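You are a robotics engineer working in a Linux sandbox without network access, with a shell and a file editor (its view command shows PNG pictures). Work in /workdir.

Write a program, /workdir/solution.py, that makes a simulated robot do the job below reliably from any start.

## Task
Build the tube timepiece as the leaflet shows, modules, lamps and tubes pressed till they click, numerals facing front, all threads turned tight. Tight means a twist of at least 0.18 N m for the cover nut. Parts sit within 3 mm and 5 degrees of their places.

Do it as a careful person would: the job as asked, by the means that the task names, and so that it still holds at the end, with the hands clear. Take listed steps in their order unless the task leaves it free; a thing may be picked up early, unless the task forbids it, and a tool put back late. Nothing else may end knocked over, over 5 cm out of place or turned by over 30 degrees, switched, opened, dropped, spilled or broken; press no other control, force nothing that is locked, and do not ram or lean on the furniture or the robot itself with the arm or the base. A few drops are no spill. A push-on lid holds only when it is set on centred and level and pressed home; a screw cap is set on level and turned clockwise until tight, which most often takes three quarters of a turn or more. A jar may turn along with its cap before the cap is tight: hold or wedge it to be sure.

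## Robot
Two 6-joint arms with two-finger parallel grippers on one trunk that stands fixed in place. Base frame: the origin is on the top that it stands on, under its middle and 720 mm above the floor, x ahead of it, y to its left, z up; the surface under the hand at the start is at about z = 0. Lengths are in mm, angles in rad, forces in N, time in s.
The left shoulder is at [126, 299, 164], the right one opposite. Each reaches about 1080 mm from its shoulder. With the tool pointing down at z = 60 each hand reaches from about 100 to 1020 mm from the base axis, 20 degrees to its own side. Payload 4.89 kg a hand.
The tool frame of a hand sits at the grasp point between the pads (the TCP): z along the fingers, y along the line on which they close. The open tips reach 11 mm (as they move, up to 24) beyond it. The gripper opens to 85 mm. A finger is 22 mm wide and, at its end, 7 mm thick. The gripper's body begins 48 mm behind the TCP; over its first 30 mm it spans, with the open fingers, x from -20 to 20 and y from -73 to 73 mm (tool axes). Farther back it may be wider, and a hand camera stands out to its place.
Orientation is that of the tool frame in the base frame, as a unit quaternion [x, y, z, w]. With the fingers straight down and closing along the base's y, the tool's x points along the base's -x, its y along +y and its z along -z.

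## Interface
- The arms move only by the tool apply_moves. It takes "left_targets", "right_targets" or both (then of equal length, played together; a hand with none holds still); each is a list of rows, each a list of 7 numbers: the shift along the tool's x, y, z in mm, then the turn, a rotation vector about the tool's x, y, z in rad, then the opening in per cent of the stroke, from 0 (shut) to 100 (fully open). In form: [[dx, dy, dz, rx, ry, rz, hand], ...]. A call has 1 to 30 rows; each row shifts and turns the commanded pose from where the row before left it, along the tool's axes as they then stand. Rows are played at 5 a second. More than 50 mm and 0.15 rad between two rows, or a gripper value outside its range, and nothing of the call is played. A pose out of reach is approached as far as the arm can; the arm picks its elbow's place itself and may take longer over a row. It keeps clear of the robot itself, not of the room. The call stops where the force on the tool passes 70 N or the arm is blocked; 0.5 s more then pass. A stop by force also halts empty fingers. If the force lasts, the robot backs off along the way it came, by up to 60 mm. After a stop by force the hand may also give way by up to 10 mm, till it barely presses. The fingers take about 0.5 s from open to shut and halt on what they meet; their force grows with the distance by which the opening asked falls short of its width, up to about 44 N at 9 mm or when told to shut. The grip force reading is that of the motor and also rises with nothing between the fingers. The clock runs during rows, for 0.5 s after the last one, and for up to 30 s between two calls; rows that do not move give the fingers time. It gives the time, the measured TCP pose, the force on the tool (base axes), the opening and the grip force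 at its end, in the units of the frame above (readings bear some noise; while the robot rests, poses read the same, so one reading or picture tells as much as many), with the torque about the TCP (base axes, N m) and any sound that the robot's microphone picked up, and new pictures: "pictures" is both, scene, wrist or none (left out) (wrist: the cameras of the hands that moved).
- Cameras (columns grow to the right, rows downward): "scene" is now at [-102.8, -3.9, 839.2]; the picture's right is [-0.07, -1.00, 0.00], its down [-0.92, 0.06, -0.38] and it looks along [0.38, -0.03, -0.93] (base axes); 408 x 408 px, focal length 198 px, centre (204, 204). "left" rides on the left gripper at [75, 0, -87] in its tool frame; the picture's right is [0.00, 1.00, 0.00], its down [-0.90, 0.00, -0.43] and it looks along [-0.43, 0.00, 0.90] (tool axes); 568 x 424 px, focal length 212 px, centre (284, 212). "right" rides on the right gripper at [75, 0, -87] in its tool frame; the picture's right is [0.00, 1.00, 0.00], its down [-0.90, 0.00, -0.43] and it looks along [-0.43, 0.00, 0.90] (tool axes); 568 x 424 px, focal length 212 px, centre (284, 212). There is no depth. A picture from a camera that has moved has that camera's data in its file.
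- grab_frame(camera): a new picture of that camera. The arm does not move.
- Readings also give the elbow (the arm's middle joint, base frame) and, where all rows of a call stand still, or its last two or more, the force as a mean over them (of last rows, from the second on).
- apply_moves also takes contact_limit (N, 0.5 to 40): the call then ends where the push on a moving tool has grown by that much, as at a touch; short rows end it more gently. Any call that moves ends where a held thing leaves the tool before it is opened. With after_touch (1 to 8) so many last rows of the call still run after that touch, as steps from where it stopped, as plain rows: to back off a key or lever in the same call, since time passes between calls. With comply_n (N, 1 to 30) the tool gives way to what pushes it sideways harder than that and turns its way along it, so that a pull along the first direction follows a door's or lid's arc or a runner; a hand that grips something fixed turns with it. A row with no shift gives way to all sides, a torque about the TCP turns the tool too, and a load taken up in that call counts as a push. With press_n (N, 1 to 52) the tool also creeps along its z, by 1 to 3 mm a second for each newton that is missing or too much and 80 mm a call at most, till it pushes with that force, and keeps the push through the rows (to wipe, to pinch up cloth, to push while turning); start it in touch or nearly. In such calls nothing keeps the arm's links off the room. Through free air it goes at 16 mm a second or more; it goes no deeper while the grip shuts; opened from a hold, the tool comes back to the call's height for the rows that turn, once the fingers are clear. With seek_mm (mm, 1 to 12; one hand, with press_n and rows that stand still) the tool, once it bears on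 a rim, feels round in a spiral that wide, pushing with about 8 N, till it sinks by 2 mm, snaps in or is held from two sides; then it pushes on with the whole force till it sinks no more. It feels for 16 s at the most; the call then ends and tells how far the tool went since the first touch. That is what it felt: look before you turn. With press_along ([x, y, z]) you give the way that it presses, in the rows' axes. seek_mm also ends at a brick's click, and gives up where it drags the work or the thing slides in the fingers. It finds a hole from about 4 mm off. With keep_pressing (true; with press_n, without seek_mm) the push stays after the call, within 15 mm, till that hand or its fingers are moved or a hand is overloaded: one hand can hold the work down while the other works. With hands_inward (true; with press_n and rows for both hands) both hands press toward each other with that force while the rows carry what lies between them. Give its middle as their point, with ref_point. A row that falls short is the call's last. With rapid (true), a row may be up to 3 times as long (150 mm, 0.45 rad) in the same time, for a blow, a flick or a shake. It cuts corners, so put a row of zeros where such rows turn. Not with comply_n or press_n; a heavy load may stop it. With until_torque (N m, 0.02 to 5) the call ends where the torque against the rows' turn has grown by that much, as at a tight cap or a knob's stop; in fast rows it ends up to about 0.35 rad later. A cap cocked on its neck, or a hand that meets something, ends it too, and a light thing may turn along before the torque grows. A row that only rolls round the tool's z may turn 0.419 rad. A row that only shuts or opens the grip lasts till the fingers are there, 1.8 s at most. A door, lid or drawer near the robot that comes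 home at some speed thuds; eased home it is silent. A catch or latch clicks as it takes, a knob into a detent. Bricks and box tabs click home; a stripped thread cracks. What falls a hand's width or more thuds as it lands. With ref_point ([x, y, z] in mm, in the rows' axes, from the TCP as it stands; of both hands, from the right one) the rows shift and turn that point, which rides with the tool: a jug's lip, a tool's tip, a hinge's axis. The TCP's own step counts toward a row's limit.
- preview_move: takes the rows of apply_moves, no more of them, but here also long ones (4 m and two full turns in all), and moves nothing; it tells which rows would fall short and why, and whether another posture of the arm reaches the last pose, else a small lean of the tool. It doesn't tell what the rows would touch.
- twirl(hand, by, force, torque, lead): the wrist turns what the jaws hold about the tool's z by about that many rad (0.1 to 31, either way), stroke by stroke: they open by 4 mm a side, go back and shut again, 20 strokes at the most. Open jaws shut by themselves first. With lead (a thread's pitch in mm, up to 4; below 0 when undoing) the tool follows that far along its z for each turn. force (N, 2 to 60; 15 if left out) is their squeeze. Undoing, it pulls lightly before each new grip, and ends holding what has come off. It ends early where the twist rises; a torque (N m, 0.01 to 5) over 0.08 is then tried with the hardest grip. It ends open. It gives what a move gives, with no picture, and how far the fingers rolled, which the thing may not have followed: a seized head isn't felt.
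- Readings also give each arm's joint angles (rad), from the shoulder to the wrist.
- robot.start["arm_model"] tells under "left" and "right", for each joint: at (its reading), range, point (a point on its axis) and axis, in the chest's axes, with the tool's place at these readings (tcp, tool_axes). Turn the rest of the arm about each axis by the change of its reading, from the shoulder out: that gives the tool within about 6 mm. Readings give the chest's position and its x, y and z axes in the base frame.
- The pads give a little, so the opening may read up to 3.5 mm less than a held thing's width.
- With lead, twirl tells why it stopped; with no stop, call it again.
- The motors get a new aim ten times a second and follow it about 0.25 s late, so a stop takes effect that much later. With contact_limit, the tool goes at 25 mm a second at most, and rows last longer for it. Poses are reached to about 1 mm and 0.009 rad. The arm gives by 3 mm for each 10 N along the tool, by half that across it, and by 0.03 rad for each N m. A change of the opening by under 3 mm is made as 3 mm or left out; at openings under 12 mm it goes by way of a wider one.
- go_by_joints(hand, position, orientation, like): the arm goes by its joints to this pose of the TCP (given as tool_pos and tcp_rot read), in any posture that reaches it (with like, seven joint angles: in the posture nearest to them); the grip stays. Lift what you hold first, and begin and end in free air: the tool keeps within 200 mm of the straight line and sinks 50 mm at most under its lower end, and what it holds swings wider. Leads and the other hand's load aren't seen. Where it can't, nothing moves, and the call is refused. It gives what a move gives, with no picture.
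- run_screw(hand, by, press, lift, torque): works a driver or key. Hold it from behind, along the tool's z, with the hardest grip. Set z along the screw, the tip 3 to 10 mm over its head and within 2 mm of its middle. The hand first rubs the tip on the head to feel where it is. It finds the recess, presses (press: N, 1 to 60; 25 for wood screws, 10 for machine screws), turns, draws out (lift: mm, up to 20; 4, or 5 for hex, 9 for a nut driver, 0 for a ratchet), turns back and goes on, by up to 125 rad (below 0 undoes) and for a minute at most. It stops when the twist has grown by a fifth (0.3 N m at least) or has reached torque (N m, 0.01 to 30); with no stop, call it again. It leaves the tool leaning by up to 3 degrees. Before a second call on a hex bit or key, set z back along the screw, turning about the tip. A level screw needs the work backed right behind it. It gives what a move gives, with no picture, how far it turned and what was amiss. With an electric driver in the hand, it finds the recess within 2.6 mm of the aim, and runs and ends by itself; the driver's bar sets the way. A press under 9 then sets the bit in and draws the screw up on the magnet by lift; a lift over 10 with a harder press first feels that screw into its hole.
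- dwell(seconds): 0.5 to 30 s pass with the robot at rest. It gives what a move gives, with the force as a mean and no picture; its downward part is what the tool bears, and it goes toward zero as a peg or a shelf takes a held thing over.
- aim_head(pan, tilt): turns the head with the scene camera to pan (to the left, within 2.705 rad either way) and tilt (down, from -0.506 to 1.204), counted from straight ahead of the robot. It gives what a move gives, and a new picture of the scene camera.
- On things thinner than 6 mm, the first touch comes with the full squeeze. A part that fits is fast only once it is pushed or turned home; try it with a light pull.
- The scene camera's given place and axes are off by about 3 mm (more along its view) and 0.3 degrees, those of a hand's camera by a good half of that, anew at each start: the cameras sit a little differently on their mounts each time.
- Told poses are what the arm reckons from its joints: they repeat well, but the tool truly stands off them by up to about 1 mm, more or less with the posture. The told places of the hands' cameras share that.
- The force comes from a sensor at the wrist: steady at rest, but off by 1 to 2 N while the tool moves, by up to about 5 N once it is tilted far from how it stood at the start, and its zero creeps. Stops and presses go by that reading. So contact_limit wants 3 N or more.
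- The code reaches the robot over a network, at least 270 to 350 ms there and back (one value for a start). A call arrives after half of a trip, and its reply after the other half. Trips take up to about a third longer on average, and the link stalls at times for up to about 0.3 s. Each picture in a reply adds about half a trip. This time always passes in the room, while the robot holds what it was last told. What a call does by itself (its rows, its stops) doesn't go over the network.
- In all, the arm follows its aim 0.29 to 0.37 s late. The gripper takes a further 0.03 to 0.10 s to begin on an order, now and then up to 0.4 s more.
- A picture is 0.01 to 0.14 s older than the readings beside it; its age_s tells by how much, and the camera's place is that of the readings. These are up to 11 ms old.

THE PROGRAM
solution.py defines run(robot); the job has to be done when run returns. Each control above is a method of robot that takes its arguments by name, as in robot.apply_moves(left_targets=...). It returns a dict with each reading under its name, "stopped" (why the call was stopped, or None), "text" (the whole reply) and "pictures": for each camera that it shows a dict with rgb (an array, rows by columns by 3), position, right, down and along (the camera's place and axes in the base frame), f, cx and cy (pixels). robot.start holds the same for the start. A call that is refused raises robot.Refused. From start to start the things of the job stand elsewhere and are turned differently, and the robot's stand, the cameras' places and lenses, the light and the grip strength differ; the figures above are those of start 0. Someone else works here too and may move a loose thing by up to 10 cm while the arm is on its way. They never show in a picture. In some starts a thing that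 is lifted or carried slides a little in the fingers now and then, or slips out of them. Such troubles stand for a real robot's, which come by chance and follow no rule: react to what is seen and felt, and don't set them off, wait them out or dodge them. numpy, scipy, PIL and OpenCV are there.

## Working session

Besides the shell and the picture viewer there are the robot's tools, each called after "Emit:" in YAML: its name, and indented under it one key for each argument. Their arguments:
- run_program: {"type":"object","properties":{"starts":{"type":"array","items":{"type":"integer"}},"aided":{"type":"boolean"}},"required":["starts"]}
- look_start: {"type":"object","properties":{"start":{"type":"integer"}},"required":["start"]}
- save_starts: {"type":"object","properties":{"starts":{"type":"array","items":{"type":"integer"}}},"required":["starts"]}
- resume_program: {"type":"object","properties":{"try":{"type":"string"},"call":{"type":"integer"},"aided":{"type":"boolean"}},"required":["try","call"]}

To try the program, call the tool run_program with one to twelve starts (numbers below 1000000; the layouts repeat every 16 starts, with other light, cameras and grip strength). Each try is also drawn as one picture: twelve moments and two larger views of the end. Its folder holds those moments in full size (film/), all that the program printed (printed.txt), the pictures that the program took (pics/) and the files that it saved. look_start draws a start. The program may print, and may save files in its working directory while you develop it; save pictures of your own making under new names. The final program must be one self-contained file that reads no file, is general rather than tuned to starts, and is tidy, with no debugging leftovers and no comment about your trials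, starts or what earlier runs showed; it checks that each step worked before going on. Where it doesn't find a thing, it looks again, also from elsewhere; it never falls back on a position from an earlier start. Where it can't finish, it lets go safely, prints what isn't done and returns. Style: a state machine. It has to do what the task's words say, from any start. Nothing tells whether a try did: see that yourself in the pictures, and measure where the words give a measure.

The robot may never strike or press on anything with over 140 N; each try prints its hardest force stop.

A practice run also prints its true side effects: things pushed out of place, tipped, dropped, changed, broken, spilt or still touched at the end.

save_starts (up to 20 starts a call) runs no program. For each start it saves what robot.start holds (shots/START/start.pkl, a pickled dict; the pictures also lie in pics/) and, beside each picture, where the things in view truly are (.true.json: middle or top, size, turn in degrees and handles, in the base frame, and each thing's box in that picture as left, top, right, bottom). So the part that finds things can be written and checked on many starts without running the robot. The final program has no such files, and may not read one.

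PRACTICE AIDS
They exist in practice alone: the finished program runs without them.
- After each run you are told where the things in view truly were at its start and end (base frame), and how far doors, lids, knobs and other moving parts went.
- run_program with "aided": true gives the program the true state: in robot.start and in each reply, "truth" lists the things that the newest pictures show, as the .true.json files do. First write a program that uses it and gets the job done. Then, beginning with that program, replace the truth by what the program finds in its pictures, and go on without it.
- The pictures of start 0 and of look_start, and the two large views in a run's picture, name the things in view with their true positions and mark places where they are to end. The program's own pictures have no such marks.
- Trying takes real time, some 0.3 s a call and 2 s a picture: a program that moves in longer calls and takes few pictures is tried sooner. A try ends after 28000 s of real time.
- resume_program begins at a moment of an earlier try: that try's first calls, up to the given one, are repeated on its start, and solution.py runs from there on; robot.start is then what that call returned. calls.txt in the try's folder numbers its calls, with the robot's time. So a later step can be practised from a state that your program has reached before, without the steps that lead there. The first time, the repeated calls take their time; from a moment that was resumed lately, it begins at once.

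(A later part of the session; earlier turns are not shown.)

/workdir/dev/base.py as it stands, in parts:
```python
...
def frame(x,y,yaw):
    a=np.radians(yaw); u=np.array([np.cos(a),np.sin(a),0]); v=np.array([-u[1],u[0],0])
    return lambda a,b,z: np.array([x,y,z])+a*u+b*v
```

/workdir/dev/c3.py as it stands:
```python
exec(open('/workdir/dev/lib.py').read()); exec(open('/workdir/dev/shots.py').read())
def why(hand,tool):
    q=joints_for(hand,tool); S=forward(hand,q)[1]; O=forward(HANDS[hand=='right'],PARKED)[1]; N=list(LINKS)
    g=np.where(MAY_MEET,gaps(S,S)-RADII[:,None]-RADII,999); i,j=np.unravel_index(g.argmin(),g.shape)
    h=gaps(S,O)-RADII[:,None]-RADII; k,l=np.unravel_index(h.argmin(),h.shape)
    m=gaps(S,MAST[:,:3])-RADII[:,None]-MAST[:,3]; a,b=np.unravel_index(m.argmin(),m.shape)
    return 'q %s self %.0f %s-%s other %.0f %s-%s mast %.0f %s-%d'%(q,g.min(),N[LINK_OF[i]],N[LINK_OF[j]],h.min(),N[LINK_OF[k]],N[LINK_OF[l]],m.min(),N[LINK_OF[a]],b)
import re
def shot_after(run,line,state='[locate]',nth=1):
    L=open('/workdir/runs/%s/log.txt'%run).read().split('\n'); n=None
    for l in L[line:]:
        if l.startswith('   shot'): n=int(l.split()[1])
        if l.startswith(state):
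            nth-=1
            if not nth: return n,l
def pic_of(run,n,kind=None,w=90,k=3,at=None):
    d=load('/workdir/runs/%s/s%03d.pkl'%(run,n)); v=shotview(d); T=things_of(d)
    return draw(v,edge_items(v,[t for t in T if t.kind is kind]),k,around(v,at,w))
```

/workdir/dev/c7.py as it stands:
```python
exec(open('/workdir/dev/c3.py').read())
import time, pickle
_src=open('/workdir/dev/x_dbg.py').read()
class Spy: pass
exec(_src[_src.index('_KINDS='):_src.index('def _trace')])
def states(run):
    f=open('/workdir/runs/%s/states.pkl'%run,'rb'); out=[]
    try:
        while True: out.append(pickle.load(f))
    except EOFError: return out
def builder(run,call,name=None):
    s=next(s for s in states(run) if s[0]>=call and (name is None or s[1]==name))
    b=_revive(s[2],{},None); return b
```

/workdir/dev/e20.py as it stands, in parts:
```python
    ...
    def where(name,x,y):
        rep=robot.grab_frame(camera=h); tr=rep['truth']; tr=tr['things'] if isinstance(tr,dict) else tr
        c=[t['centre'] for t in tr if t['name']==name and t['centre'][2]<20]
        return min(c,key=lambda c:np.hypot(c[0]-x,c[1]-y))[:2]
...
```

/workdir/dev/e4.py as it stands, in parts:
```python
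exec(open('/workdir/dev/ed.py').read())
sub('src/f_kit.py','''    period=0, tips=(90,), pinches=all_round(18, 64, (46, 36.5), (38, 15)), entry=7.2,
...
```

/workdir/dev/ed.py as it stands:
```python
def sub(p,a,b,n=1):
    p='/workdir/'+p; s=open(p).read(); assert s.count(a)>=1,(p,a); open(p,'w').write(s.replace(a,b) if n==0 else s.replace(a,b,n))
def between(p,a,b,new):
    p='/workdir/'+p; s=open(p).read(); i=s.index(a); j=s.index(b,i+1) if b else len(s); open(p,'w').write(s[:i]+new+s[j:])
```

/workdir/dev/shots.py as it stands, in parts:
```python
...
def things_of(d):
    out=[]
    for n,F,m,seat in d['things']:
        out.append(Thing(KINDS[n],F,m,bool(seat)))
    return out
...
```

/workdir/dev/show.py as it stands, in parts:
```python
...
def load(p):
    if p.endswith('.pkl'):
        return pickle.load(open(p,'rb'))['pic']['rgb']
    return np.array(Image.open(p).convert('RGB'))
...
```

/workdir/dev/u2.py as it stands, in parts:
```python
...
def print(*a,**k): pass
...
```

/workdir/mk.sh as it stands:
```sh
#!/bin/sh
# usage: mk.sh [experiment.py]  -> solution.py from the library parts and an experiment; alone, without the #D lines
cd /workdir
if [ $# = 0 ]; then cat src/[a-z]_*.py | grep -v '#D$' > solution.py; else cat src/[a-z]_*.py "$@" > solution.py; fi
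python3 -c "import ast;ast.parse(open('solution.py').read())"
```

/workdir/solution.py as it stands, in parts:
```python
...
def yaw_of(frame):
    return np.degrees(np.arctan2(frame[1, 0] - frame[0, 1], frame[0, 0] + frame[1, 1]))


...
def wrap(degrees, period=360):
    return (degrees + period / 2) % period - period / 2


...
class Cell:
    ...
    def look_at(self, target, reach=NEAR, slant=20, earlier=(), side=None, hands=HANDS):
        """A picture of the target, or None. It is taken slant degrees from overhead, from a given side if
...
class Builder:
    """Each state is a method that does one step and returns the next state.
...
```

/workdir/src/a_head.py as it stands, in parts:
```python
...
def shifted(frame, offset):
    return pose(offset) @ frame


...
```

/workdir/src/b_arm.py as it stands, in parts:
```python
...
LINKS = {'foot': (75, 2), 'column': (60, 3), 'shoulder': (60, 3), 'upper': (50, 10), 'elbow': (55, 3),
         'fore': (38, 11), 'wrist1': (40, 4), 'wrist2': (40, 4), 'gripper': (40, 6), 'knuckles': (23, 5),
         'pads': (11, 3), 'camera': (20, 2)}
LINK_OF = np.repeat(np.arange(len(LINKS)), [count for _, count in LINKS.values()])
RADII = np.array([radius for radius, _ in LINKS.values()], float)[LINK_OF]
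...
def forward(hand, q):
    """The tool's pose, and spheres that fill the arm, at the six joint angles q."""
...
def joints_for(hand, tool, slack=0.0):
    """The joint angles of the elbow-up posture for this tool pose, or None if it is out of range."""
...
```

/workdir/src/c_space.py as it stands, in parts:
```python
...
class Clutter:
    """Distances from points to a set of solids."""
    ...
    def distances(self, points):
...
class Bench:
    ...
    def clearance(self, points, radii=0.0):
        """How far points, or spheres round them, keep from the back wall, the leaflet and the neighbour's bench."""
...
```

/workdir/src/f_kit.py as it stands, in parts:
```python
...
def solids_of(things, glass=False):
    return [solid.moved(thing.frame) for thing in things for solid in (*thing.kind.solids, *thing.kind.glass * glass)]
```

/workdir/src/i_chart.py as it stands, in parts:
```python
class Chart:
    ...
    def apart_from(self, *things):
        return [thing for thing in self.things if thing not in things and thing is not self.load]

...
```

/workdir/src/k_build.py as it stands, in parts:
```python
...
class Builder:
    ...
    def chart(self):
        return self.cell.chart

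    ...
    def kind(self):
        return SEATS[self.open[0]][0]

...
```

```bash
cd /workdir && cat src/c_space.py src/b_arm.py
```

```text
def tip_reach(opening):
    """How far the fingertips stand beyond the tool's origin at this opening."""
    return np.sqrt(57.5 ** 2 - (opening / 2 - 5.5) ** 2) - 33


def lattice(*axes):
    return np.stack(np.meshgrid(*axes, indexing='ij'), axis=-1).reshape(-1, len(axes)).astype(float)


FINGER = np.vstack([lattice((-11, -4, 4, 11), (0, 7.5), (0, -7, -14)),
                    lattice((-11, -4, 4, 11), (0, 7, 14), (-20, -29, -38)),
                    lattice((-19, -10, 0, 10, 19), (0, 10, 20, 31), (-46, -58))])


def finger_points(opening):
    finger = FINGER + (0, opening / 2, tip_reach(opening))
    return np.vstack([finger, finger * (1, -1, 1)])


# ---------------------------------------------------------------- the bench and what stands on it

@dataclass
class Solid:
    """A box or, with a radius, a cylinder. Bores are round holes through it: place along x and radius."""
    frame: np.ndarray
    half: tuple
    radius: float = 0.0
    colour: str = 'any'
    bores: tuple = ()
    edged: bool = True

    def moved(self, frame):
        return replace(self, frame=frame @ self.frame)

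    def points(self):
        spans = [np.linspace(-h, h, max(2, int(h / 6) + 2)) for h in self.half]
        points = lattice(*spans)
        if self.radius:
            points[:, :2] *= self.radius / np.maximum(np.hypot(*points[:, :2].T), self.radius)[:, None]
        return carry(self.frame, points)

    def corners(self):
        return carry(self.frame, (DRUM if self.radius else CUBE) * self.half)


CUBE = lattice((1, -1), (1, -1), (1, -1))
DRUM = np.array([(np.cos(angle), np.sin(angle), z) for z in (1, -1) for angle in np.arange(16) * np.pi / 8])


def block(x, y, length, width, bottom, top, colour='any', **more):
    return Solid(pose((x, y, (bottom + top) / 2)), (length / 2, width / 2, (top - bottom) / 2), 0, colour, **more)


def cylinder(x, y, radius, bottom, top, colour='any', **more):
    return Solid(pose((x, y, (bottom + top) / 2)), (radius, radius, (top - bottom) / 2), radius, colour, **more)


class Clutter:
    """Distances from points to a set of solids."""

    def __init__(self, solids, hollow=False):
        solids = list(solids) or [block(0, 0, 1, 1, -100, -99)]
        frames = np.array([inverse(solid.frame) for solid in solids])
        self.axes, self.offsets = frames[:, :3, :3].transpose(0, 2, 1), frames[:, None, :3, 3]
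        self.radii = np.array([solid.radius for solid in solids])[:, None]
        self.half = np.array([solid.half for solid in solids])[:, None]
        self.bores = [(index, *bore) for index, solid in enumerate(solids) for bore in solid.bores] if hollow else []

    def distances(self, points):
        local = points @ self.axes + self.offsets
        beyond = np.abs(local) - self.half
        x, y = beyond[..., 0] + self.radii, beyond[..., 1] + self.radii
        side = np.hypot(np.maximum(x, 0), np.maximum(y, 0)) + np.minimum(np.maximum(x, y), 0) - self.radii
        for index, place, radius in self.bores:
            side[index] = np.maximum(side[index], radius - np.hypot(local[index, :, 0] - place, local[index, :, 1]))
        z = beyond[..., 2]
        return (np.hypot(np.maximum(side, 0), np.maximum(z, 0)) + np.minimum(np.maximum(side, z), 0)).min(0)


MAT_DEPTH, MAT_LENGTH = 218, 900


@dataclass
class Bench:
    """The bench, told by the far and left edges of the kit's mat. Leaflets stand behind the mat."""
    far: float
    left: float

    def clearance(self, points, radii=0.0):
        """How far points, or spheres round them, keep from the back wall, the leaflet and the neighbour's bench."""
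        x, y, z = (points + np.outer(radii, (1, 1, -1))).T
        lean = 5 + 0.5 * np.maximum(points[:, 2] - radii / 4, 0)
        beside_leaflet = np.abs(points[:, 1] - self.left + 520) > 170 - radii
        behind = np.maximum(self.far + np.where(beside_leaflet, np.minimum(lean, 40), lean) - x, z - 275)
        over_neighbour = np.minimum(np.minimum(z - 230, self.far - 50 - x), self.left + 230 - y)
        return min(behind.min(), np.maximum(self.left + 135 - y, over_neighbour).min())

    def holds(self, points, margin=0):
        """Which points lie over the part of the bench that belongs to this kit."""
        x, y = points[..., 0], points[..., 1]
        return ((x > -40 - margin) & (x < self.far + 15 + margin)
                & (y > self.left - MAT_LENGTH - 130 - margin) & (y < self.left + 120 + margin))

    def on_mat(self, points):
        return ((np.abs(points[..., 0] - self.far + MAT_DEPTH / 2) < MAT_DEPTH / 2)
                & (np.abs(points[..., 1] - self.left + MAT_LENGTH / 2) < MAT_LENGTH / 2))


class Planner:
    """Tells whether a pose is free for one arm and finds ways between poses, keeping off the shunned postures."""
    LOW_LINKS = LINK_OF >= list(LINKS).index('wrist1')
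    BULK = LOW_LINKS & (LINK_OF != list(LINKS).index('pads'))
    CHANCE = np.random.default_rng(0)

    def __init__(self, hand, other_joints, bench, solids, floor=0.0, shunned=()):
        self.hand, self.bench, self.clutter, self.floor = hand, bench, Clutter(solids), floor
        self.shunned = np.reshape(shunned, (-1, 6))
        self.others = forward(HANDS[hand == 'right'], other_joints)[1]

    def room(self, tool, opening, load=None):
        """The arm's room from the robot itself, and the hand's room from everything else."""
        q = joints_for(self.hand, tool)
        if q is None:
            return -99.0, -99.0
        spheres = forward(self.hand, q)[1]
        own = min(self_clearance(spheres, self.others), *(160 * np.linalg.norm(self.shunned - q, axis=1) - 30),
                  *(150 * np.minimum(q - JOINT_LOW, JOINT_HIGH - q)))
        if own < -20:
            return own, -99.0
        points = carry(tool, finger_points(opening) if load is None else np.vstack([finger_points(opening), load]))
        radii = np.concatenate([RADII[self.BULK] + 8, np.zeros(len(points))])
        near = np.vstack([spheres[self.BULK], points])
        things = (np.minimum(self.clutter.distances(near), near[:, 2] - self.floor) - radii).min()
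        walls = min(self.bench.clearance(spheres, RADII), self.bench.clearance(points))
        return own, min(things, walls)

    def sees(self, tool, target):
        """Whether the line from the hand's camera to the target is clear of the robot and of tall things."""
        ray = np.linspace(target, carry(tool, CAMERA), 30)[1:]
        spheres = forward(self.hand, joints_for(self.hand, tool))[1]
        behind = LINK_OF < list(LINKS).index('wrist1')
        robot = np.vstack([np.column_stack([spheres, RADII])[behind], np.column_stack([self.others, RADII]), MAST])
        return (gaps(ray, robot[:, :3]) - robot[:, 3]).min() > 14 and self.clutter.distances(ray[3:]).min() > 4

    def sweep(self, start, goal):
        """Poses along the straight way through joint space; near the bench at evenly changing height."""
        first, last = joints_for(self.hand, start), joints_for(self.hand, goal)
        count = max(2, int(distance(start, goal) / 46), int(angle_between(start, goal) / 8))
        while True:
            path = [forward(self.hand, q)[0] for q in np.linspace(first, last, count)]
            if max(start[2, 3], goal[2, 3]) < 400:
                for tool, height in zip(path, np.linspace(start[2, 3], goal[2, 3], count)):
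                    tool[2, 3] = height
            if all(distance(a, b) < 46 and angle_between(a, b) < 8 for a, b in zip(path, path[1:])):
                return path
            count += 1 + count // 8

    def route(self, start, goal, opening, load=None):
        """A free path of poses from start to goal, as low and as direct as may be, or None."""
        ends = [(end, self.room(end, opening, load)) for end in (start, goal)]

        def free(tool):
            wanted = np.min([np.add(room, -1 + max(distance(tool, end) - 25, 0) / 3) for end, room in ends], axis=0)
            return np.all(np.array(self.room(tool, opening, load)) >= np.clip(wanted, (-15, -20), (12, 14)))

        def leg(a, b):
            if not (free(a) and free(b)):
                return None
            path = self.sweep(a, b)
            halves = [straight(p, q, 23)[0] for p, q in zip(path, path[1:])]
            if not all(free(tool) for tool in path[::4] + path + halves):
                return None
            jumps = np.diff([joints_for(self.hand, tool) for tool in path], axis=0)
            return [*path[1:], b] if np.abs(jumps).max() < 0.45 else None

        def raised(tool, height):
            return shifted(tool, max(height - tool[2, 3], 0) * Z)

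        for height in (0, 110, 135, 160, 200, 330):
            stops = [start, raised(start, height), raised(goal, height), goal]
            legs = [leg(a, b) for a, b in zip(stops, stops[1:]) if not np.allclose(a, b)]
            if all(legs):
                return sum(legs, [])
        return self.explore(start, goal, leg, [raised(end, 170) for end in (start, goal)])

    def escape(self, start, opening, load=None):
        """A short straight way from a cramped pose to a free one on which the room never shrinks.

        It keeps from going along the bench's end, where the neighbour's things stand.
        """
        own, things = self.room(start, opening, load)
        if min(own, things) < (14 if start[2, 3] > 220 else 0):
            steps = lattice(range(-320, 81, 40), range(-320, 321, 40), (40, 80, 120))
            for step in steps[np.argsort(np.linalg.norm(steps * (4, 1, 1), axis=1))]:
                if np.all(np.greater(self.room(shifted(start, step), opening, load), (15, max(15, -things / 3)))):
                    path = straight(start, shifted(start, step), 25)
                    rooms = [min(*self.room(tool, opening, load), 15) for tool in [start, *path]]
                    if np.all(rooms > np.maximum.accumulate(rooms) - 3):
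                        return path
        return []

    def explore(self, start, goal, leg, stops):
        """Grows ways from both ends through ever more distant stops until two of them meet."""
        first, last = joints_for(self.hand, start), joints_for(self.hand, goal)
        if first is None or last is None:
            return None
        chance, sides = self.CHANCE, ([[start]], [[goal]])
        for spread in np.linspace(0.2, 1.2, 250):
            q = first + chance.random() * (last - first) + spread * chance.normal(size=6) * (1, .6, .7, .5, .3, .5)
            stop = stops.pop() if stops else forward(self.hand, np.clip(q, JOINT_LOW + 0.1, JOINT_HIGH - 0.1))[0]
            ways = []
            for side in sides:
                near = sorted(side, key=lambda way: 10 * len(way) + distance(way[-1], stop))[:4]
                ways.append(next((way + path for way in near if (path := leg(way[-1], stop))), None))
                if ways[-1]:
                    side.append(ways[-1])
            if all(ways):
                return ways[0][1:] + ways[1][-2::-1]
        return None


# ---------------------------------------------------------------- the arms' geometry

SHOULDER = np.array([60.0, -420.0, 164.0])
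CAMERA = np.array([75.0, 0.0, -87.0])
MIRROR = {'right': np.diag([1.0, 1, 1, 1]), 'left': np.diag([1.0, -1, 1, 1])}
JOINT_LOW = np.array([-2.9, -1.55, 0.25, -1.05, 0.3, -3.0])
JOINT_HIGH = np.array([2.9, 1.85, 2.76, 4.6, 2.84, 3.0])
PARKED = np.array([1.57, 0.0, 0.6, 3.5, 1.57, 0.0])
LINKS = {'foot': (75, 2), 'column': (60, 3), 'shoulder': (60, 3), 'upper': (50, 10), 'elbow': (55, 3),
         'fore': (38, 11), 'wrist1': (40, 4), 'wrist2': (40, 4), 'gripper': (40, 6), 'knuckles': (23, 5),
         'pads': (11, 3), 'camera': (20, 2)}
LINK_OF = np.repeat(np.arange(len(LINKS)), [count for _, count in LINKS.values()])
RADII = np.array([radius for radius, _ in LINKS.values()], float)[LINK_OF]
WIDER = RADII + np.array([0, 0, 6, 12, 18, 0, 0, 0, 0, 0, 0, 0])[LINK_OF]
ALONG = np.concatenate([np.linspace(0, 1, count) for _, count in LINKS.values()])[:, None]
MAY_MEET = np.array([5, 5, 5, 6, 8, 8, 99, 99, 99, 99, 99, 99])[LINK_OF][:, None] <= LINK_OF
MAST = np.vstack([[[0, 0, 0, 45], [0, 0, 40, 45], [-110, 0, 840, 70]],
                  np.linspace([-50, 0, 90, 20], [-130, 0, 800, 20], 24)])


def forward(hand, q):
    """The tool's pose, and spheres that fill the arm, at the six joint angles q."""
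    ahead = np.array([np.cos(q[0]), np.sin(q[0]), 0])
    side = np.array([-ahead[1], ahead[0], 0])
    pitch = q[1] + q[2] - q[3] + np.pi / 2
    upper, fore, wrist, level = (np.sin(a) * ahead + np.cos(a) * Z
                                 for a in (q[1], q[1] + q[2], pitch, pitch + np.pi / 2))
    shoulder = SHOULDER + 138 * side
    elbow = shoulder + 425 * upper - 131 * side
    first = elbow + 392 * fore
    second = first + 127 * side
    third = second + 100 * wrist
    z = level * np.sin(q[4]) + side * np.cos(q[4])
    x = (side * np.sin(q[4]) - level * np.cos(q[4])) * np.sin(q[5]) - wrist * np.cos(q[5])
    y = (side * np.sin(q[4]) - level * np.cos(q[4])) * np.cos(q[5]) + wrist * np.sin(q[5])
    tcp = third + 242 * z
    ends = np.array([
        (SHOULDER - 164 * Z, SHOULDER - 100 * Z), (SHOULDER - 100 * Z, SHOULDER + 20 * Z),
        (shoulder - 100 * side, shoulder + 20 * side), (shoulder, shoulder + 400 * upper),
        (elbow + 20 * side, elbow + 140 * side), (elbow, first), (first - 20 * side, second),
        (second - 20 * wrist, third), (third - 20 * z, tcp - 85 * z),
        (tcp - 50 * (z + y), tcp - 50 * (z - y)), (tcp + 10 * z - 18 * y, tcp + 10 * z + 18 * y),
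        (tcp + 80 * x - 100 * z - 10 * y, tcp + 80 * x - 100 * z + 10 * y)])[LINK_OF]
    mirror = MIRROR[hand]
    spheres = (ends[:, 0] + ALONG * (ends[:, 1] - ends[:, 0])) @ mirror[:3, :3]
    return mirror @ pose(tcp, np.column_stack([x, y, z])) @ mirror, spheres


def joints_for(hand, tool, slack=0.0):
    """The joint angles of the elbow-up posture for this tool pose, or None if it is out of range."""
    tool = MIRROR[hand] @ tool @ MIRROR[hand]
    x, z = tool[:3, 0], tool[:3, 2]
    third = tool[:3, 3] - 242 * z - SHOULDER
    radius = np.hypot(third[0], third[1])
    if radius < 150:
        return None
    heading = wrap(np.arctan2(third[1], third[0]) - np.arcsin(134 / radius), 2 * np.pi)
    ahead = np.array([np.cos(heading), np.sin(heading), 0])
    side = np.array([-ahead[1], ahead[0], 0])
    swing = np.arccos(np.clip(z @ side, -1, 1))
    pitch = np.arctan2(z @ ahead, z[2]) - np.pi / 2
    wrist = np.sin(pitch) * ahead + np.cos(pitch) * Z
    level = np.cos(pitch) * ahead - np.sin(pitch) * Z
    first = third - 100 * wrist
    cosine = ((first @ ahead) ** 2 + first[2] ** 2 - 425 ** 2 - 392 ** 2) / (2 * 425 * 392)
    if abs(cosine) > 1:
        return None
    bend = np.arccos(cosine)
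    lift = np.arctan2(first @ ahead, first[2]) - np.arctan2(392 * np.sin(bend), 425 + 392 * cosine)
    roll = np.arctan2(x @ (side * np.sin(swing) - level * np.cos(swing)), -x @ wrist)
    q = np.array([heading, lift, bend, (lift + bend + np.pi / 2 - pitch + 1.3) % (2 * np.pi) - 1.3, swing, roll])
    return q if np.all((q >= JOINT_LOW - slack) & (q <= JOINT_HIGH + slack)) else None


def gaps(a, b):
    return np.sqrt(np.maximum((a * a).sum(1)[:, None] + (b * b).sum(1) - 2 * a @ b.T, 0))


def self_clearance(spheres, others):
    """How much room an arm has beyond what the robot keeps from itself."""
    return min((gaps(spheres, spheres) - WIDER[:, None] - RADII)[MAY_MEET].min() - 30,
               (gaps(spheres, others) - RADII[:, None] - RADII).min() - 35,
               (gaps(spheres, MAST[:, :3]) - WIDER[:, None] - MAST[:, 3]).min() - 26)
```

```bash
cd /workdir && cat > dev/w7.py <<'EOF'
exec(open('/workdir/dev/c7.py').read())
d=load('/workdir/runs/071_start13/s200.pkl'); T=things_of(d); del T[d['load']]
tool=shifted(d['measured'],-6*Z); q=joints_for('left',tool); S=forward('left',q)[1]; N=list(LINKS)
print(q)
for t in T:
    D=Clutter(solids_of([t],True)).distances(S)-RADII; i=D.argmin()
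    if D[i]<45: print(t.kind.name,t.frame[:3,3].round(),N[LINK_OF[i]],S[i].round(),D[i].round(1))
print(S[LINK_OF==5].round())
EOF
python3 dev/w7.py; grep -n "LOW_LINKS\|BULK" src/*.py; cat src/h_grasp.py
```

```text
[ 0.79  0.57  2.55  3.49  2.63 -1.98]
plinth [221. 124.   0.] knuckles [315. 227.  78.] 31.2
tube holder [366. 293.   0.] pads [377. 230.  51.] 25.3
tube [394. 269.   7.] pads [377. 230.  51.] 22.7
tube [259. 206.  30.] gripper [291. 150. 110.] 17.5
tube [221.  34.  30.] gripper [212.  98. 158.] 44.7
cover rest [367.  43.   0.] knuckles [371. 143.  78.] 43.6
spacer [266. 237.  28.] knuckles [315. 227.  78.] 35.4
cover [240. 120.  40.] knuckles [315. 227.  78.] 23.3
nut [266. 237.  44.] knuckles [315. 227.  78.] 19.6
lamp [248. 157.  30.] gripper [291. 150. 110.] 16.7
lamp [232.  84.  30.] gripper [238. 115. 142.] 37.8
[[218. 252. 521.]
 [219. 252. 482.]
 [219. 251. 443.]
 [220. 250. 404.]
 [221. 250. 364.]
 [221. 249. 325.]
 [222. 248. 286.]
 [222. 248. 247.]
 [223. 247. 208.]
 [224. 247. 168.]
 [224. 246. 129.]]
src/c_space.py:113:    LOW_LINKS = LINK_OF >= list(LINKS).index('wrist1')
src/c_space.py:114:    BULK = LOW_LINKS & (LINK_OF != list(LINKS).index('pads'))
src/c_space.py:133:        radii = np.concatenate([RADII[self.BULK] + 8, np.zeros(len(points))])
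src/c_space.py:134:        near = np.vstack([spheres[self.BULK], points])


# ---------------------------------------------------------------- choosing how to take a part

LEANS = (0, 6, -6, 12, -12, 20, -20, 28, -28, 36, -36, 42, -42, 48, -48, 55, -55, 62, -62)
BITES = lattice(np.arange(2, 12.1, 0.5), np.arange(-8, 8.1))
HOVER, SWEEP, STROKE = 55.0, 18, 15


@dataclass
class Grasp:
    """A way to take a part and to set it down: held is the part's pose in the tool's frame.

    The hand comes from above or, if slanted, along its fingers.
    """
    hand: str
    pinch: Pinch
    opening: float
    slanted: bool
    held: np.ndarray
    seat: np.ndarray
    cost: float


def spun(frame, degrees):
    """A pose turned about the upright through its origin."""
    return pose(frame[:3, 3], (turn(Z, degrees) @ frame)[:3, :3])


def backed(tool, length, slanted=False):
    """The hand's pose when its open fingers have slid off a part: as near to upward as may be, or straight back."""
    way = -tool[:3, 2] if slanted else Z - tool[2, 1] * tool[:3, 1]
    return shifted(tool, length * way / np.linalg.norm(way))


def holds(thing):
    """The ways in which the fingers can close on a thing as it lies: cost, pinch and its pose in the tool's frame."""
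    ground = thing.bottom if lean_of(thing.frame) > 5 and thing.bottom < 8 else 0
    lowest, (depth, side) = ground + (-0.2 if thing.kind is COVER else 1.3), BITES.T
    for pinch, flip, lean in itertools.product(thing.kind.pinches, (90, 270), LEANS):
        square = pose(pinch.point) @ turn(Z, pinch.azimuth) @ turn(Y, -pinch.elevation) @ turn(Z, flip) @ DOWN
        x, slope, z = (thing.frame @ square)[2, :3]
        if abs(slope) > (0.1 if thing.kind.period == 0 else 0.5):
            continue
        tilt = wrap(lean + np.degrees(np.arctan2(-x, -z)))
        local = square @ turn(Y, tilt)
        quality = np.minimum(depth, 11 - np.abs(side)) + 0.05 * (depth - np.abs(side))
        if thing.kind in MODULES and pinch.firm:
            quality -= 0.3 * np.maximum(np.abs(side) - 2, 0)
        for frame, floor in ((local, pinch.floor), (thing.frame @ local, lowest)):
            dip = 11 * abs(frame[2, 0]) + (pinch.width / 2 + 12) * abs(frame[2, 1])
            quality[frame[2, 3] + depth * frame[2, 2] + side * frame[2, 0] - dip < floor - 0.11] = 0
        best = np.argmax(quality)
        if quality[best] >= 2:
            local = local @ pose((side[best], 0, depth[best] - tip_reach(pinch.width)))
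            cost = pinch.cost + abs(lean) + abs(tilt) + 60 * abs(slope) + 10 * max(3.5 - quality[best], 0)
            yield cost, pinch, inverse(local)


def rough_holds(thing):
    """More ways to close on a thing, that go only by its outline as the fingers come down on it."""
    points, found = carry(thing.frame, thing.kind.points), []
    for yaw, lean, aside in itertools.product(range(0, 360, 15), (0, 15, -15, 32, -32), (0, 4, -4, 8, -8)):
        tool = pose(thing.middle) @ turn(Z, yaw) @ DOWN @ turn(Y, lean) @ pose(aside * X)
        between = carry(inverse(tool), points)
        between = between[np.abs(between[:, 0]) < 9]
        if len(between) > 3 and np.ptp(between[:, 1]) < 58:
            (_, left, top), (_, width, height) = between.min(0), np.ptp(between, axis=0)
            for share in (0.9, 0.7, 0.5, 0.25):
                origin = (0, left + width / 2, top + min(share * height, 20) - tip_reach(width))
                found.append((abs(lean) / 2 + abs(aside) + width + 60 * (1 - share),
                              Pinch(thing.kind.middle, 0, width, 0, firm=False, rough=True),
                              inverse(tool @ pose(origin)) @ thing.frame))
    return found


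def touches(thing):
    """Ways to put the shut fingers on top of the cover, so as to slide it along."""
    points = carry(thing.frame, COVER.points)
    for x, yaw, lean in itertools.product((0, 37, -37, 108, -108), range(0, 360, 45), (0, 15, -15, 30, -30)):
        spot = carry(thing.frame, (x, 0, 2))
        spot[2] = points[np.linalg.norm(points - spot, axis=1) < 24, 2].max() + 1 + 11 * np.sin(np.radians(abs(lean)))
        tool = pose(spot) @ turn(Z, yaw_of(thing.frame) + yaw) @ DOWN @ turn(Y, lean) @ pose(-tip_reach(0) * Z)
        yield abs(x) + abs(lean), Pinch((x, 0, 4), 0, 0, 0, firm=False, rough=True, play=0), inverse(tool) @ thing.frame


def shortage(planner, tools, opening, wanted):
    """The cost of lacking room at these poses; infinite where one of them is not free."""
    cost = 0
    for tool, least in zip(tools, wanted):
        own, things = planner.room(tool, opening)
        if own < -14 or things < least:
            return np.inf
        cost = max(cost, 1.5 * max(14 - own, 0) + 3 * max(-own, 0) + 5 * max(least + 3 - things, 0) * (least > 1))
    return cost


def picking_cost(planner, thing, tool, pinch):
    """The cost of coming down on a part, the opening to do it with, and whether to come slanted.

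    On the way to a module's components the fingers have to stay on their side of its board.
    """
    best, spares = (np.inf, 0, False), ((26, 0), (13, 12), (8, 20)) if pinch.rough else ((13, 0), (8, 8))
    spares = spares if pinch.width else ((0, 0),)
    for slanted, (spare, cost) in itertools.product((False, True), spares):
        ways = np.array([backed(tool, 1, slanted)[:3, 3] - tool[:3, 3], -tool[:3, 2]])
        if thing.kind in MODULES and pinch.firm and (ways @ thing.frame[:3, 2]).min() < 0.1:
            continue
        cost += 4 * slanted
        if cost < best[0] and (not slanted or thing.bottom < 2 and lean_of(tool @ DOWN) > 15):
            tools = [backed(tool, length, slanted) for length in (0, 5, 14, 30, HOVER)]
            cost += shortage(planner, tools, pinch.width + spare, (0.6, 2, 2.5, 3, 5))
            best = min(best, (cost, pinch.width + spare, slanted))
    return best


def stroke(planner, tool, opening, limit=300):
    """How far the tool can turn clockwise from here."""
    return next((angle - STROKE for angle in range(STROKE, limit + 1, STROKE)
                 if min(planner.room(spun(tool, -angle), opening)) < 1.5), limit)


def working_turns(planner, kind, tool, opening):
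    """The turns by which the hand works a part into its seat."""
    if kind is NUT:
        return -np.arange(stroke(planner, tool, opening), 0, -2 * STROKE)[::-1]
    return SWEEP * np.array([0.5, 1, -0.5, -1] if kind is TUBE else [])


def setting_cost(planner, kind, tool, pinch, plinth):
    """The cost of setting a part down with the tool at this pose: on the plinth if one is given.

    The arm gives as it presses, so for a part that snaps in it should be able to reach deeper than the seat.
    """
    opening, lean = pinch.release, lean_of(tool @ DOWN)
    tools = [shifted(tool, height * Z) for height in (0, 10, 30, HOVER)]
    if plinth is None:
        return shortage(planner, tools, opening, (0.5, 3, 5, 5)) if lean < 70 and abs(tool[2, 1]) < 0.3 else np.inf
    cost = shortage(planner, tools, opening, (0.5, 1.5, 3, 5)) if lean < (1 if kind is NUT else 50) else np.inf
    turns = working_turns(planner, kind, tool, opening) if cost < np.inf else []
    if kind is NUT:
        cost += -6000 / turns[-1] if len(turns) > 2 else np.inf
    if kind in SNAPPING and cost < 80:
        cost = max(cost, min(shortage(planner, [shifted(tool, -15 * Z)], opening, [-99]), 80))
    if kind is TUBE:
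        cost = max(cost, shortage(planner, [spun(tool, angle) for angle in turns], opening, (0, 0, 0, 0)))
    return cost + np.linalg.norm((carry(tool, CAMERA) - plinth[:3, 3])[:2]) / 20


def reach_cost(planners, plinth):
    """The cost of working with an upright hand on the least handy nut or tube of a plinth that stands so."""
    def cost(kind, seat):
        pinch = kind.pinches[0]
        tool = shifted(plinth @ seat @ pose(pinch.point) @ DOWN, (tip_reach(pinch.width) - 5) * Z)
        return min(setting_cost(planner, kind, other, pinch, plinth)
                   for planner in planners.values() for other in turned(tool, 45 if kind is NUT else 180))

    return max(cost(kind, seat) for kind, seat in SEATS if kind in (NUT, TUBE))


def best_seat(planner, kind, pinch, held, seats, plinth, limit=np.inf, known=None):
    """The cheapest of the seats, each a cost and a pose, for a part that is held so. None if all exceed the limit."""
    best, known, grip = None, {} if known is None else known, inverse(held)
    for cost, seat in seats:
        if cost < limit:
            key = (planner.hand, pinch.width, *(np.round((seat @ grip)[:3].ravel(), 2) + 0))
            if key not in known:
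                known[key] = setting_cost(planner, kind, seat @ grip, pinch, plinth)
            if cost + known[key] < limit:
                limit, best = cost + known[key], seat
    return limit, best


def best_grasp(planners, thing, seats, plinth, active, failed=(), ways=holds):
    """The cheapest way to bring a thing to one of the seats, or None. Poses like those that failed cost more."""
    best, known = None, {}
    for cost, pinch, held in sorted(ways(thing), key=lambda hold: hold[0]):
        for hand, planner in planners.items():
            limit, tool = best.cost if best else np.inf, thing.frame @ inverse(held)
            if cost + 12 * (plinth is not None) < limit and (pinch.firm or plinth is None):
                pick_cost, *approach = picking_cost(planner, thing, tool, pinch)
                spent = cost + pick_cost + 6 * (hand != active) + sum(20 * (angle_between(tool, other) < 20)
                                                                      for other in failed)
                if spent < limit:
                    set_cost, seat = best_seat(planner, thing.kind, pinch, held, seats, plinth, limit - spent, known)
                    best = best if seat is None else Grasp(hand, pinch, *approach, held, seat, spent + set_cost)
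    return best


def leading_on(planners, kind, places, seats, plinth):
    """Those of the places from which one hold brings a part to a seat, with a share of its cost added to theirs."""
    known, firm = {}, [hold for _, place in places[:1] for hold in holds(Thing(kind, place)) if hold[1].firm]
    ways = sorted(((cost + best_seat(planner, kind, pinch, held, seats, plinth, known=known)[0], planner, pinch, held)
                   for cost, pinch, held in firm for planner in planners.values()), key=lambda way: way[0])
    for cost, place in places:
        onward = (spent + picking_cost(planner, Thing(kind, place), place @ inverse(held), pinch)[0]
                  for spent, planner, pinch, held in ways if spent < np.inf)
        onward = next((spent for spent in onward if spent < np.inf), None) if lean_of(place) < 5 else None
        if onward is not None:
            yield cost + onward / 2, place


def turned(seat, step):
    """A seat at each of the turns at which a part may sit in it."""
    return [spun(seat, angle) for angle in range(0, 360, step)]
```

```bash
cd /workdir && cat > dev/w8.py <<'EOF'
exec(open('/workdir/dev/c7.py').read())
f=open('/workdir/runs/071_start13/raw.pkl','rb')
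while True:
    c,n,k,r=pickle.load(f)
    if c in (1274,1275,1276,1289,1290,1291):
        q=np.delete(r['left_joint angles'],2); T,S=forward('left',q)
        print(c,q,r['left_elbow'],S[LINK_OF==5][[0,-1]].round().tolist(),(T[:3,3]-r['left_tool_pos']).round(1))
    if c>1291: break
d=load('/workdir/runs/071_start13/s200.pkl'); print([(t['name'],t['centre']) for t in d['truth']])
d=load('/workdir/runs/071_start13/s202.pkl'); print([(t['name'],t['centre']) for t in d['truth']])
EOF
python3 dev/w8.py; ls runs/071_start13/film; grep -h "the arm was blocked" runs/0*/log.txt runs/0*/printed.txt | sed 's/.*blocked//' | cut -c1-50 | sort | uniq -c
```

```text
1274 [ 0.78  0.53  2.55  3.45  2.61 -1.99] [209.1, 263.0, 529.9] [[209.0, 263.0, 530.0], [225.0, 248.0, 138.0]] [ 0.2 -0.4  0.1]
1275 [ 0.78  0.56  2.55  3.48  2.62 -1.99] [214.8, 257.9, 524.9] [[215.0, 258.0, 525.0], [225.0, 248.0, 133.0]] [-0.4  0.2  0.4]
1276 [ 0.78  0.56  2.55  3.48  2.62 -1.99] [216.0, 256.3, 524.1] [[216.0, 256.0, 524.0], [225.0, 247.0, 132.0]] [-0.2 -0.4  0.1]
1289 [ 0.79  0.55  2.55  3.46  2.63 -1.98] [211.1, 259.1, 527.0] [[211.0, 259.0, 527.0], [224.0, 246.0, 136.0]] [0.1 0.1 0.5]
1290 [ 0.79  0.55  2.58  3.49  2.63 -1.98] [211.1, 259.1, 527.0] [[211.0, 259.0, 527.0], [216.0, 253.0, 135.0]] [-0.2  0.1 -0.2]
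1291 [ 0.79  0.58  2.57  3.52  2.64 -1.98] [219.1, 250.0, 519.8] [[219.0, 250.0, 520.0], [216.0, 253.0, 128.0]] [-0.5  0.1 -0.1]
[('clock plinth', [221.0, 124.0, 26.0]), ('clock cover', [240.0, 120.0, 42.0]), ('supply module', [182.0, 57.0, 39.0]), ('controller module', [198.0, 130.0, 38.0]), ('timekeeper module', [213.0, 198.0, 38.0]), ('cover nut', [214.0, 3.0, 51.0]), ('cover nut', [266.0, 237.0, 51.0]), ('digit tube', [335.0, 367.0, 39.0]), ('digit tube', [387.0, 370.0, 39.0]), ('digit tube', [221.0, 35.0, 62.0]), ('digit tube', [396.0, 220.0, 51.0]), ('digit tube', [259.0, 206.0, 62.0]), ('digit tube', [393.0, 270.0, 39.0]), ('dot lamp', [248.0, 157.0, 52.0]), ('dot lamp', [232.0, 84.0, 52.0]), ('tube holder', [366.0, 294.0, 7.0])]
[('clock plinth', [221.0, 124.0, 26.0]), ('clock cover', [240.0, 120.0, 42.0]), ('supply module', [182.0, 56.0, 39.0]), ('controller module', [198.0, 130.0, 38.0]), ('timekeeper module', [213.0, 198.0, 38.0]), ('cover nut', [214.0, 3.0, 51.0]), ('cover nut', [266.0, 237.0, 51.0]), ('digit tube', [335.0, 367.0, 39.0]), ('digit tube', [387.0, 370.0, 39.0]), ('digit tube', [221.0, 34.0, 62.0]), ('digit tube', [389.0, 228.0, 46.0]), ('digit tube', [259.0, 206.0, 62.0]), ('digit tube', [393.0, 270.0, 39.0]), ('dot lamp', [248.0, 157.0, 52.0]), ('dot lamp', [232.0, 83.0, 52.0]), ('tube holder', [366.0, 294.0, 7.0])]
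00_0s.png
01_76s.png
02_185s.png
03_354s.png
04_682s.png
05_934s.png
06_1283s.png
07_1756s.png
08_2402s.png
09_2811s.png
10_3282s.png
11_3803s.png
      3  (forearm on something outside); the commanded pos
```

```bash
cd /workdir && grep -H "the arm was blocked" runs/0*/log.txt runs/0*/printed.txt | cut -c1-120; grep -l "blocked" runs/*/calls.txt | head
```

```text
runs/063_start138/log.txt:      ! apply_moves 484 stopped in row 12 (right hand): the arm was blocked (forearm on someth
runs/063_start138/log.txt:      ! apply_moves 511 stopped in row 7 (right hand): the arm was blocked (forearm on somethi
runs/071_start13/log.txt:      ! apply_moves 1290 stopped in row 8 (left hand): the arm was blocked (forearm on somethin
```

View /workdir/runs/071_start13/film/08_2402s.png

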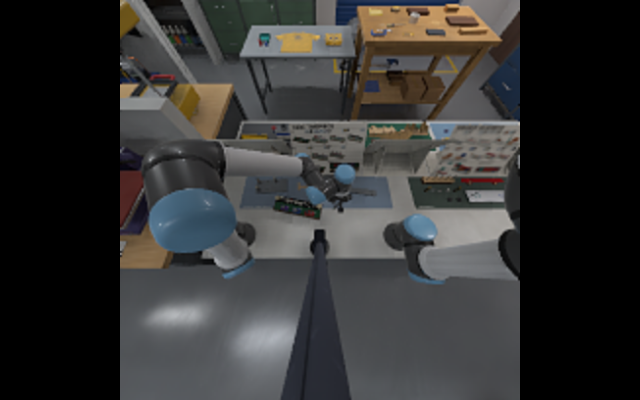

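```bash
cd /workdir && grep -n -B7 -A4 "arm was blocked" runs/063_start138/log.txt | cut -c1-170; cat > dev/w8.py <<'EOF'
exec(open('/workdir/dev/c7.py').read())
f=open('/workdir/runs/063_start138/raw.pkl','rb')
while True:
    c,n,k,r=pickle.load(f)
    if c in (484,511):
        q=np.delete(r['right_joint angles'],2); T,S=forward('right',q); b=builder('063_start138',c-3)
        print(c,q,r['right_elbow'],S[LINK_OF==5][[0,-1]].round().tolist(),r['right_tool_pos'],b.chart.bench.far,b.chart.bench.left,b.chart.bench.clearance(S,RADII))
        for t in b.chart.apart_from():
            D=Clutter(solids_of([t],True)).distances(S)-RADII; i=D.argmin()
            if D[i]<45: print('  ',t.kind.name,t.frame[:3,3].round(),list(LINKS)[LINK_OF[i]],S[i].round(),D[i].round(1))
    if c>511: break
EOF
python3 dev/w8.py
```

```text
288-[locate] t 991.9 call 468 cpu 0.7 nut [204.83 325.51  14.6 ] y0 t180 m0.71
289-[plan] t 991.9 call 468 cpu 1.0 right seat None cost 127 lean 152/28 open 39
290-[plan_detour] t 991.9 call 468 cpu 6.7 right seat None cost 463 lean 0/67 open 39
291-   shot 67 right t 1008.2 [205. 326.  81.] yaw 105 lean 0
292-      hover 0.6619637272297834 [-0.41 -0.27  0.  ] 0.0
293-      weight 1.0
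294-[take] t 1017.9 call 479 cpu 0.0 
295:      ! apply_moves 484 stopped in row 12 (right hand): the arm was blocked (forearm on something outside); the commanded pose is now the measured one []
296-[set_down] t 1032.5 call 484 cpu 0.0 
297-   shot 68 right t 1043.4 [248. 142.  83.] yaw 45 lean 1
298-   shot 69 right t 1050.6 [248. 147.  83.] yaw -60 lean 1
299-      nut [257. 145.  10.] 0.82(z13 t90 y-148)
--
301-[locate] t 1050.6 call 495 cpu 0.6 nut [261.81 134.98  12.6 ] y-148 t90 m0.82
302-[plan] t 1050.6 call 495 cpu 0.3 right seat None cost 463 lean 90/67 open 39
303-[plan_detour] t 1050.6 call 495 cpu 1.1 right seat None cost 148 lean 28/62 open 39
304-   shot 70 right t 1057.8 [249. 155.  83.] yaw -58 lean 28
305-      hover 0.8285189129675896 [ 0.25 -0.37  0.  ] 0.9621524911754228
306-      weight 0.3
307-[take] t 1067.1 call 506 cpu 0.0 
308:      ! apply_moves 511 stopped in row 7 (right hand): the arm was blocked (forearm on something outside); the commanded pose is now the measured one []
309-[set_down] t 1079.3 call 511 cpu 0.0 
310-   shot 71 right t 1090.5 [265. 147.  72.] yaw -90 lean 1
311-   shot 72 right t 1097.6 [262. 143.  72.] yaw 15 lean 1
312-      nut [272. 145.  10.] 0.51(z13 t90 y173) 0.79(z0 t0 y0) 0.47(z15 t180 y0)
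484 [0.56 0.58 2.23 2.84 0.39 1.34] [252.8, -291.2, 519.9] [[253.0, -291.0, 520.0], [361.0, -223.0, 149.0]] [262.2, 128.4, 59.4] 394.0 924.0 5.679894699795682
511 [0.57 0.6  2.19 2.85 0.49 1.65] [258.1, -285.9, 515.0] [[258.0, -286.0, 515.0], [371.0, -213.0, 147.0]] [278.3, 131.2, 39.5] 394.0 924.0 -2.26391289357133
   module holder [355. 185.   0.] knuckles [344. 118.  63.] 26.1
```

```bash
cd /workdir && python3 - <<'EOF'
exec(open('/workdir/dev/ed.py').read())
sub('src/c_space.py','''    LOW_LINKS = LINK_OF >= list(LINKS).index('wrist1')
    BULK = LOW_LINKS & (LINK_OF != list(LINKS).index('pads'))
''','''    BULK = (LINK_OF >= list(LINKS).index('fore')) & (LINK_OF != list(LINKS).index('pads'))
    GIRTH = (RADII + np.where(LINK_OF == list(LINKS).index('fore'), 24, 8))[BULK]
''')
sub('src/c_space.py',"np.concatenate([RADII[self.BULK] + 8, np.zeros(len(points))])","np.concatenate([self.GIRTH, np.zeros(len(points))])")
EOF
cat dev/u2.py | head -40; tail -5 dev/u2b.out | cut -c1-200
```

```text
exec(open("/workdir/dev/c7.py").read())
RUNS={s%16:"063_start%d"%s for s in range(129,141)}; RUNS.update({s%16:"064_start%d"%s for s in (141,142,143,144)})
import sys,builtins
from multiprocessing import Pool
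def print(*a,**k): pass
def scene(n):
    rng=np.random.default_rng(n); k=n%16
    b=builder(RUNS[k],0,'choose'); b.suspects=[]; [setattr(a,'sounds',Counter()) for a in b.cell.arms.values()]; c=b.chart; b.cell.parked=set(HANDS)
    fixed=[t for t in c.things if t is not c.plinth]
    while True:
        F=upright(c.bench.far-rng.uniform(200,310),rng.uniform(-190,270),0,rng.uniform(-180,180))
        cl=Clutter(solids_of([Thing(PLINTH,F)]))
        m=cl.distances(np.array([[0,0,10.],[60,420,10],[60,-420,10]]))
        if m[0]<72 or m[1:].min()<108 or c.bench.left-F[1,3]>800: continue
        if min(cl.distances(carry(t.frame,t.kind.points)).min() for t in fixed)<22: continue
        c.plinth.frame=F; return b,m
def play(b,log):
    c=b.chart
    while b.open:
        b.choose(); th=b.thing; b.failed=[]
        for k in range(4):
            try:
                st=b.plan
                while st.__name__!='fetch': st=st()
            except Trouble as t: log.append('FAIL %s %d: %s'%(th.kind.name,b.open[0],t)); break
            G=b.grasp; b.cell.arm=b.cell.arms[G.hand]
            pick=th.frame@inverse(G.held); final=b.place@inverse(G.held); P=b.cell.planner(G.hand,th)
            load=carry(G.held,th.kind.points); a=shifted(pick,HOVER*Z)
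            r=P.route(a,shifted(final,HOVER*Z),0,load)
            if r is None: r=P.route([a,*P.escape(a,0,load)][-1],shifted(final,HOVER*Z),0,load)
            if r is None: log.append('noroute %s %s'%(th.kind.name,b.seat))
            own=min(P.room(shifted(final,h*Z),G.pinch.release)[0] for h in (0,10,30,HOVER))
            if own<0 and b.seat is not None: log.append('own%.0f %s %s'%(own,th.kind.name,b.seat))
            if b.seat is not None and lean_of(final@DOWN)>30: log.append('lean%.0f %s'%(lean_of(final@DOWN),th.kind.name))
            if th.kind is NUT and b.seat is not None:
                s=stroke(P,final,G.pinch.release)
                if s<120: log.append('stroke %d'%s)
            if th.kind is TUBE and b.seat is not None: log.append("az%d"%G.pinch.azimuth if G.pinch.azimuth%30==0 else "flat")
            th.frame=b.place
            if b.seat is not None: th.seated=True; b.open.remove(b.seat); break
306 L2 (136,205,158) m[197 126 564] 28s DRAG 86->29 r turn 0 lean 0 cpu 14; own-3 tube 15
307 L3 (177,194,-91) m[144 116 484] 25s DRAG 129->29 r turn 12 lean 0 cpu 14
314 L10 (109,172,124) m[142 110 463] 56s DRAG inf->35 r turn 12 lean 0 cpu 16; lean36 spacer
328 L8 (116,185,52) m[ 81 146 470] 56s DRAG 71->35 r turn 0 lean 0 cpu 20
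330 L10 (164,203,-106) m[119 122 492] 55s DRAG inf->29 r turn 12 lean 0 cpu 18; lean36 spacer
```

```bash
cd /workdir && cat > dev/x_fin.py <<'EOF'

_stand=Builder.stand_up
def stand_up(self):
    pl=self.chart.plinth
    for side in (-90,90): self.cell.look_at(pl.middle,260,25,side=yaw_of(pl.frame)+side)
    T=_truth[0] or []; P=[t for t in T if t['name']=='clock plinth']
    if P: print('FINAL',[(int(wrap(t['yaw']-P[0]['yaw'])),t['centre'][2]) for t in T if t['name']=='digit tube'])
    return _stand(self)
Builder.stand_up=stand_up
EOF
rm -rf bak/c19x; mkdir -p bak/c20 && cp src/*.py bak/c20/; ./mk.sh && cp solution.py bak/final_c20.py && awk 'length>120' solution.py | wc -l && python3 -m pyflakes solution.py; (time OMP_NUM_THREADS=1 timeout 300 python3 dev/u2.py "range(8)") 2>&1 | cut -c1-200 | tail -12
```

```text
0
0 L0 (171,146,16) m[ 84 249 485] 9s flatx6
2 L2 (220,217,65) m[166 186 515] 11s flatx6
1 L1 (206,173,-71) m[206 146 473] 28s DRAG 70->27 r turn 0 lean 0 cpu 16; flatx6
3 L3 (195,80,86) m[143 225 376] 9s flatx6
5 L5 (203,-165,-42) m[125 466 240] 8s flatx6
6 L6 (120,-38,65) m[ 80 325 243] 9s flatx6
4 L4 (129,-29,-99) m[ 87 311 261] 24s own-3 cover 5; detour0 lamp; detour1 lamp; flatx6
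7 L7 (217,-52,134) m[ 91 356 325] 7s flatx6

real	0m53.968s
user	1m41.001s
sys	0m3.340s
python3.13: No module named pyflakes
```

```bash
cd /workdir && ./mk.sh dev/x_dbg.py dev/x_fin.py && python3 -c "import ast;ast.parse(open('solution.py').read())"
```

```text
(no output)
```

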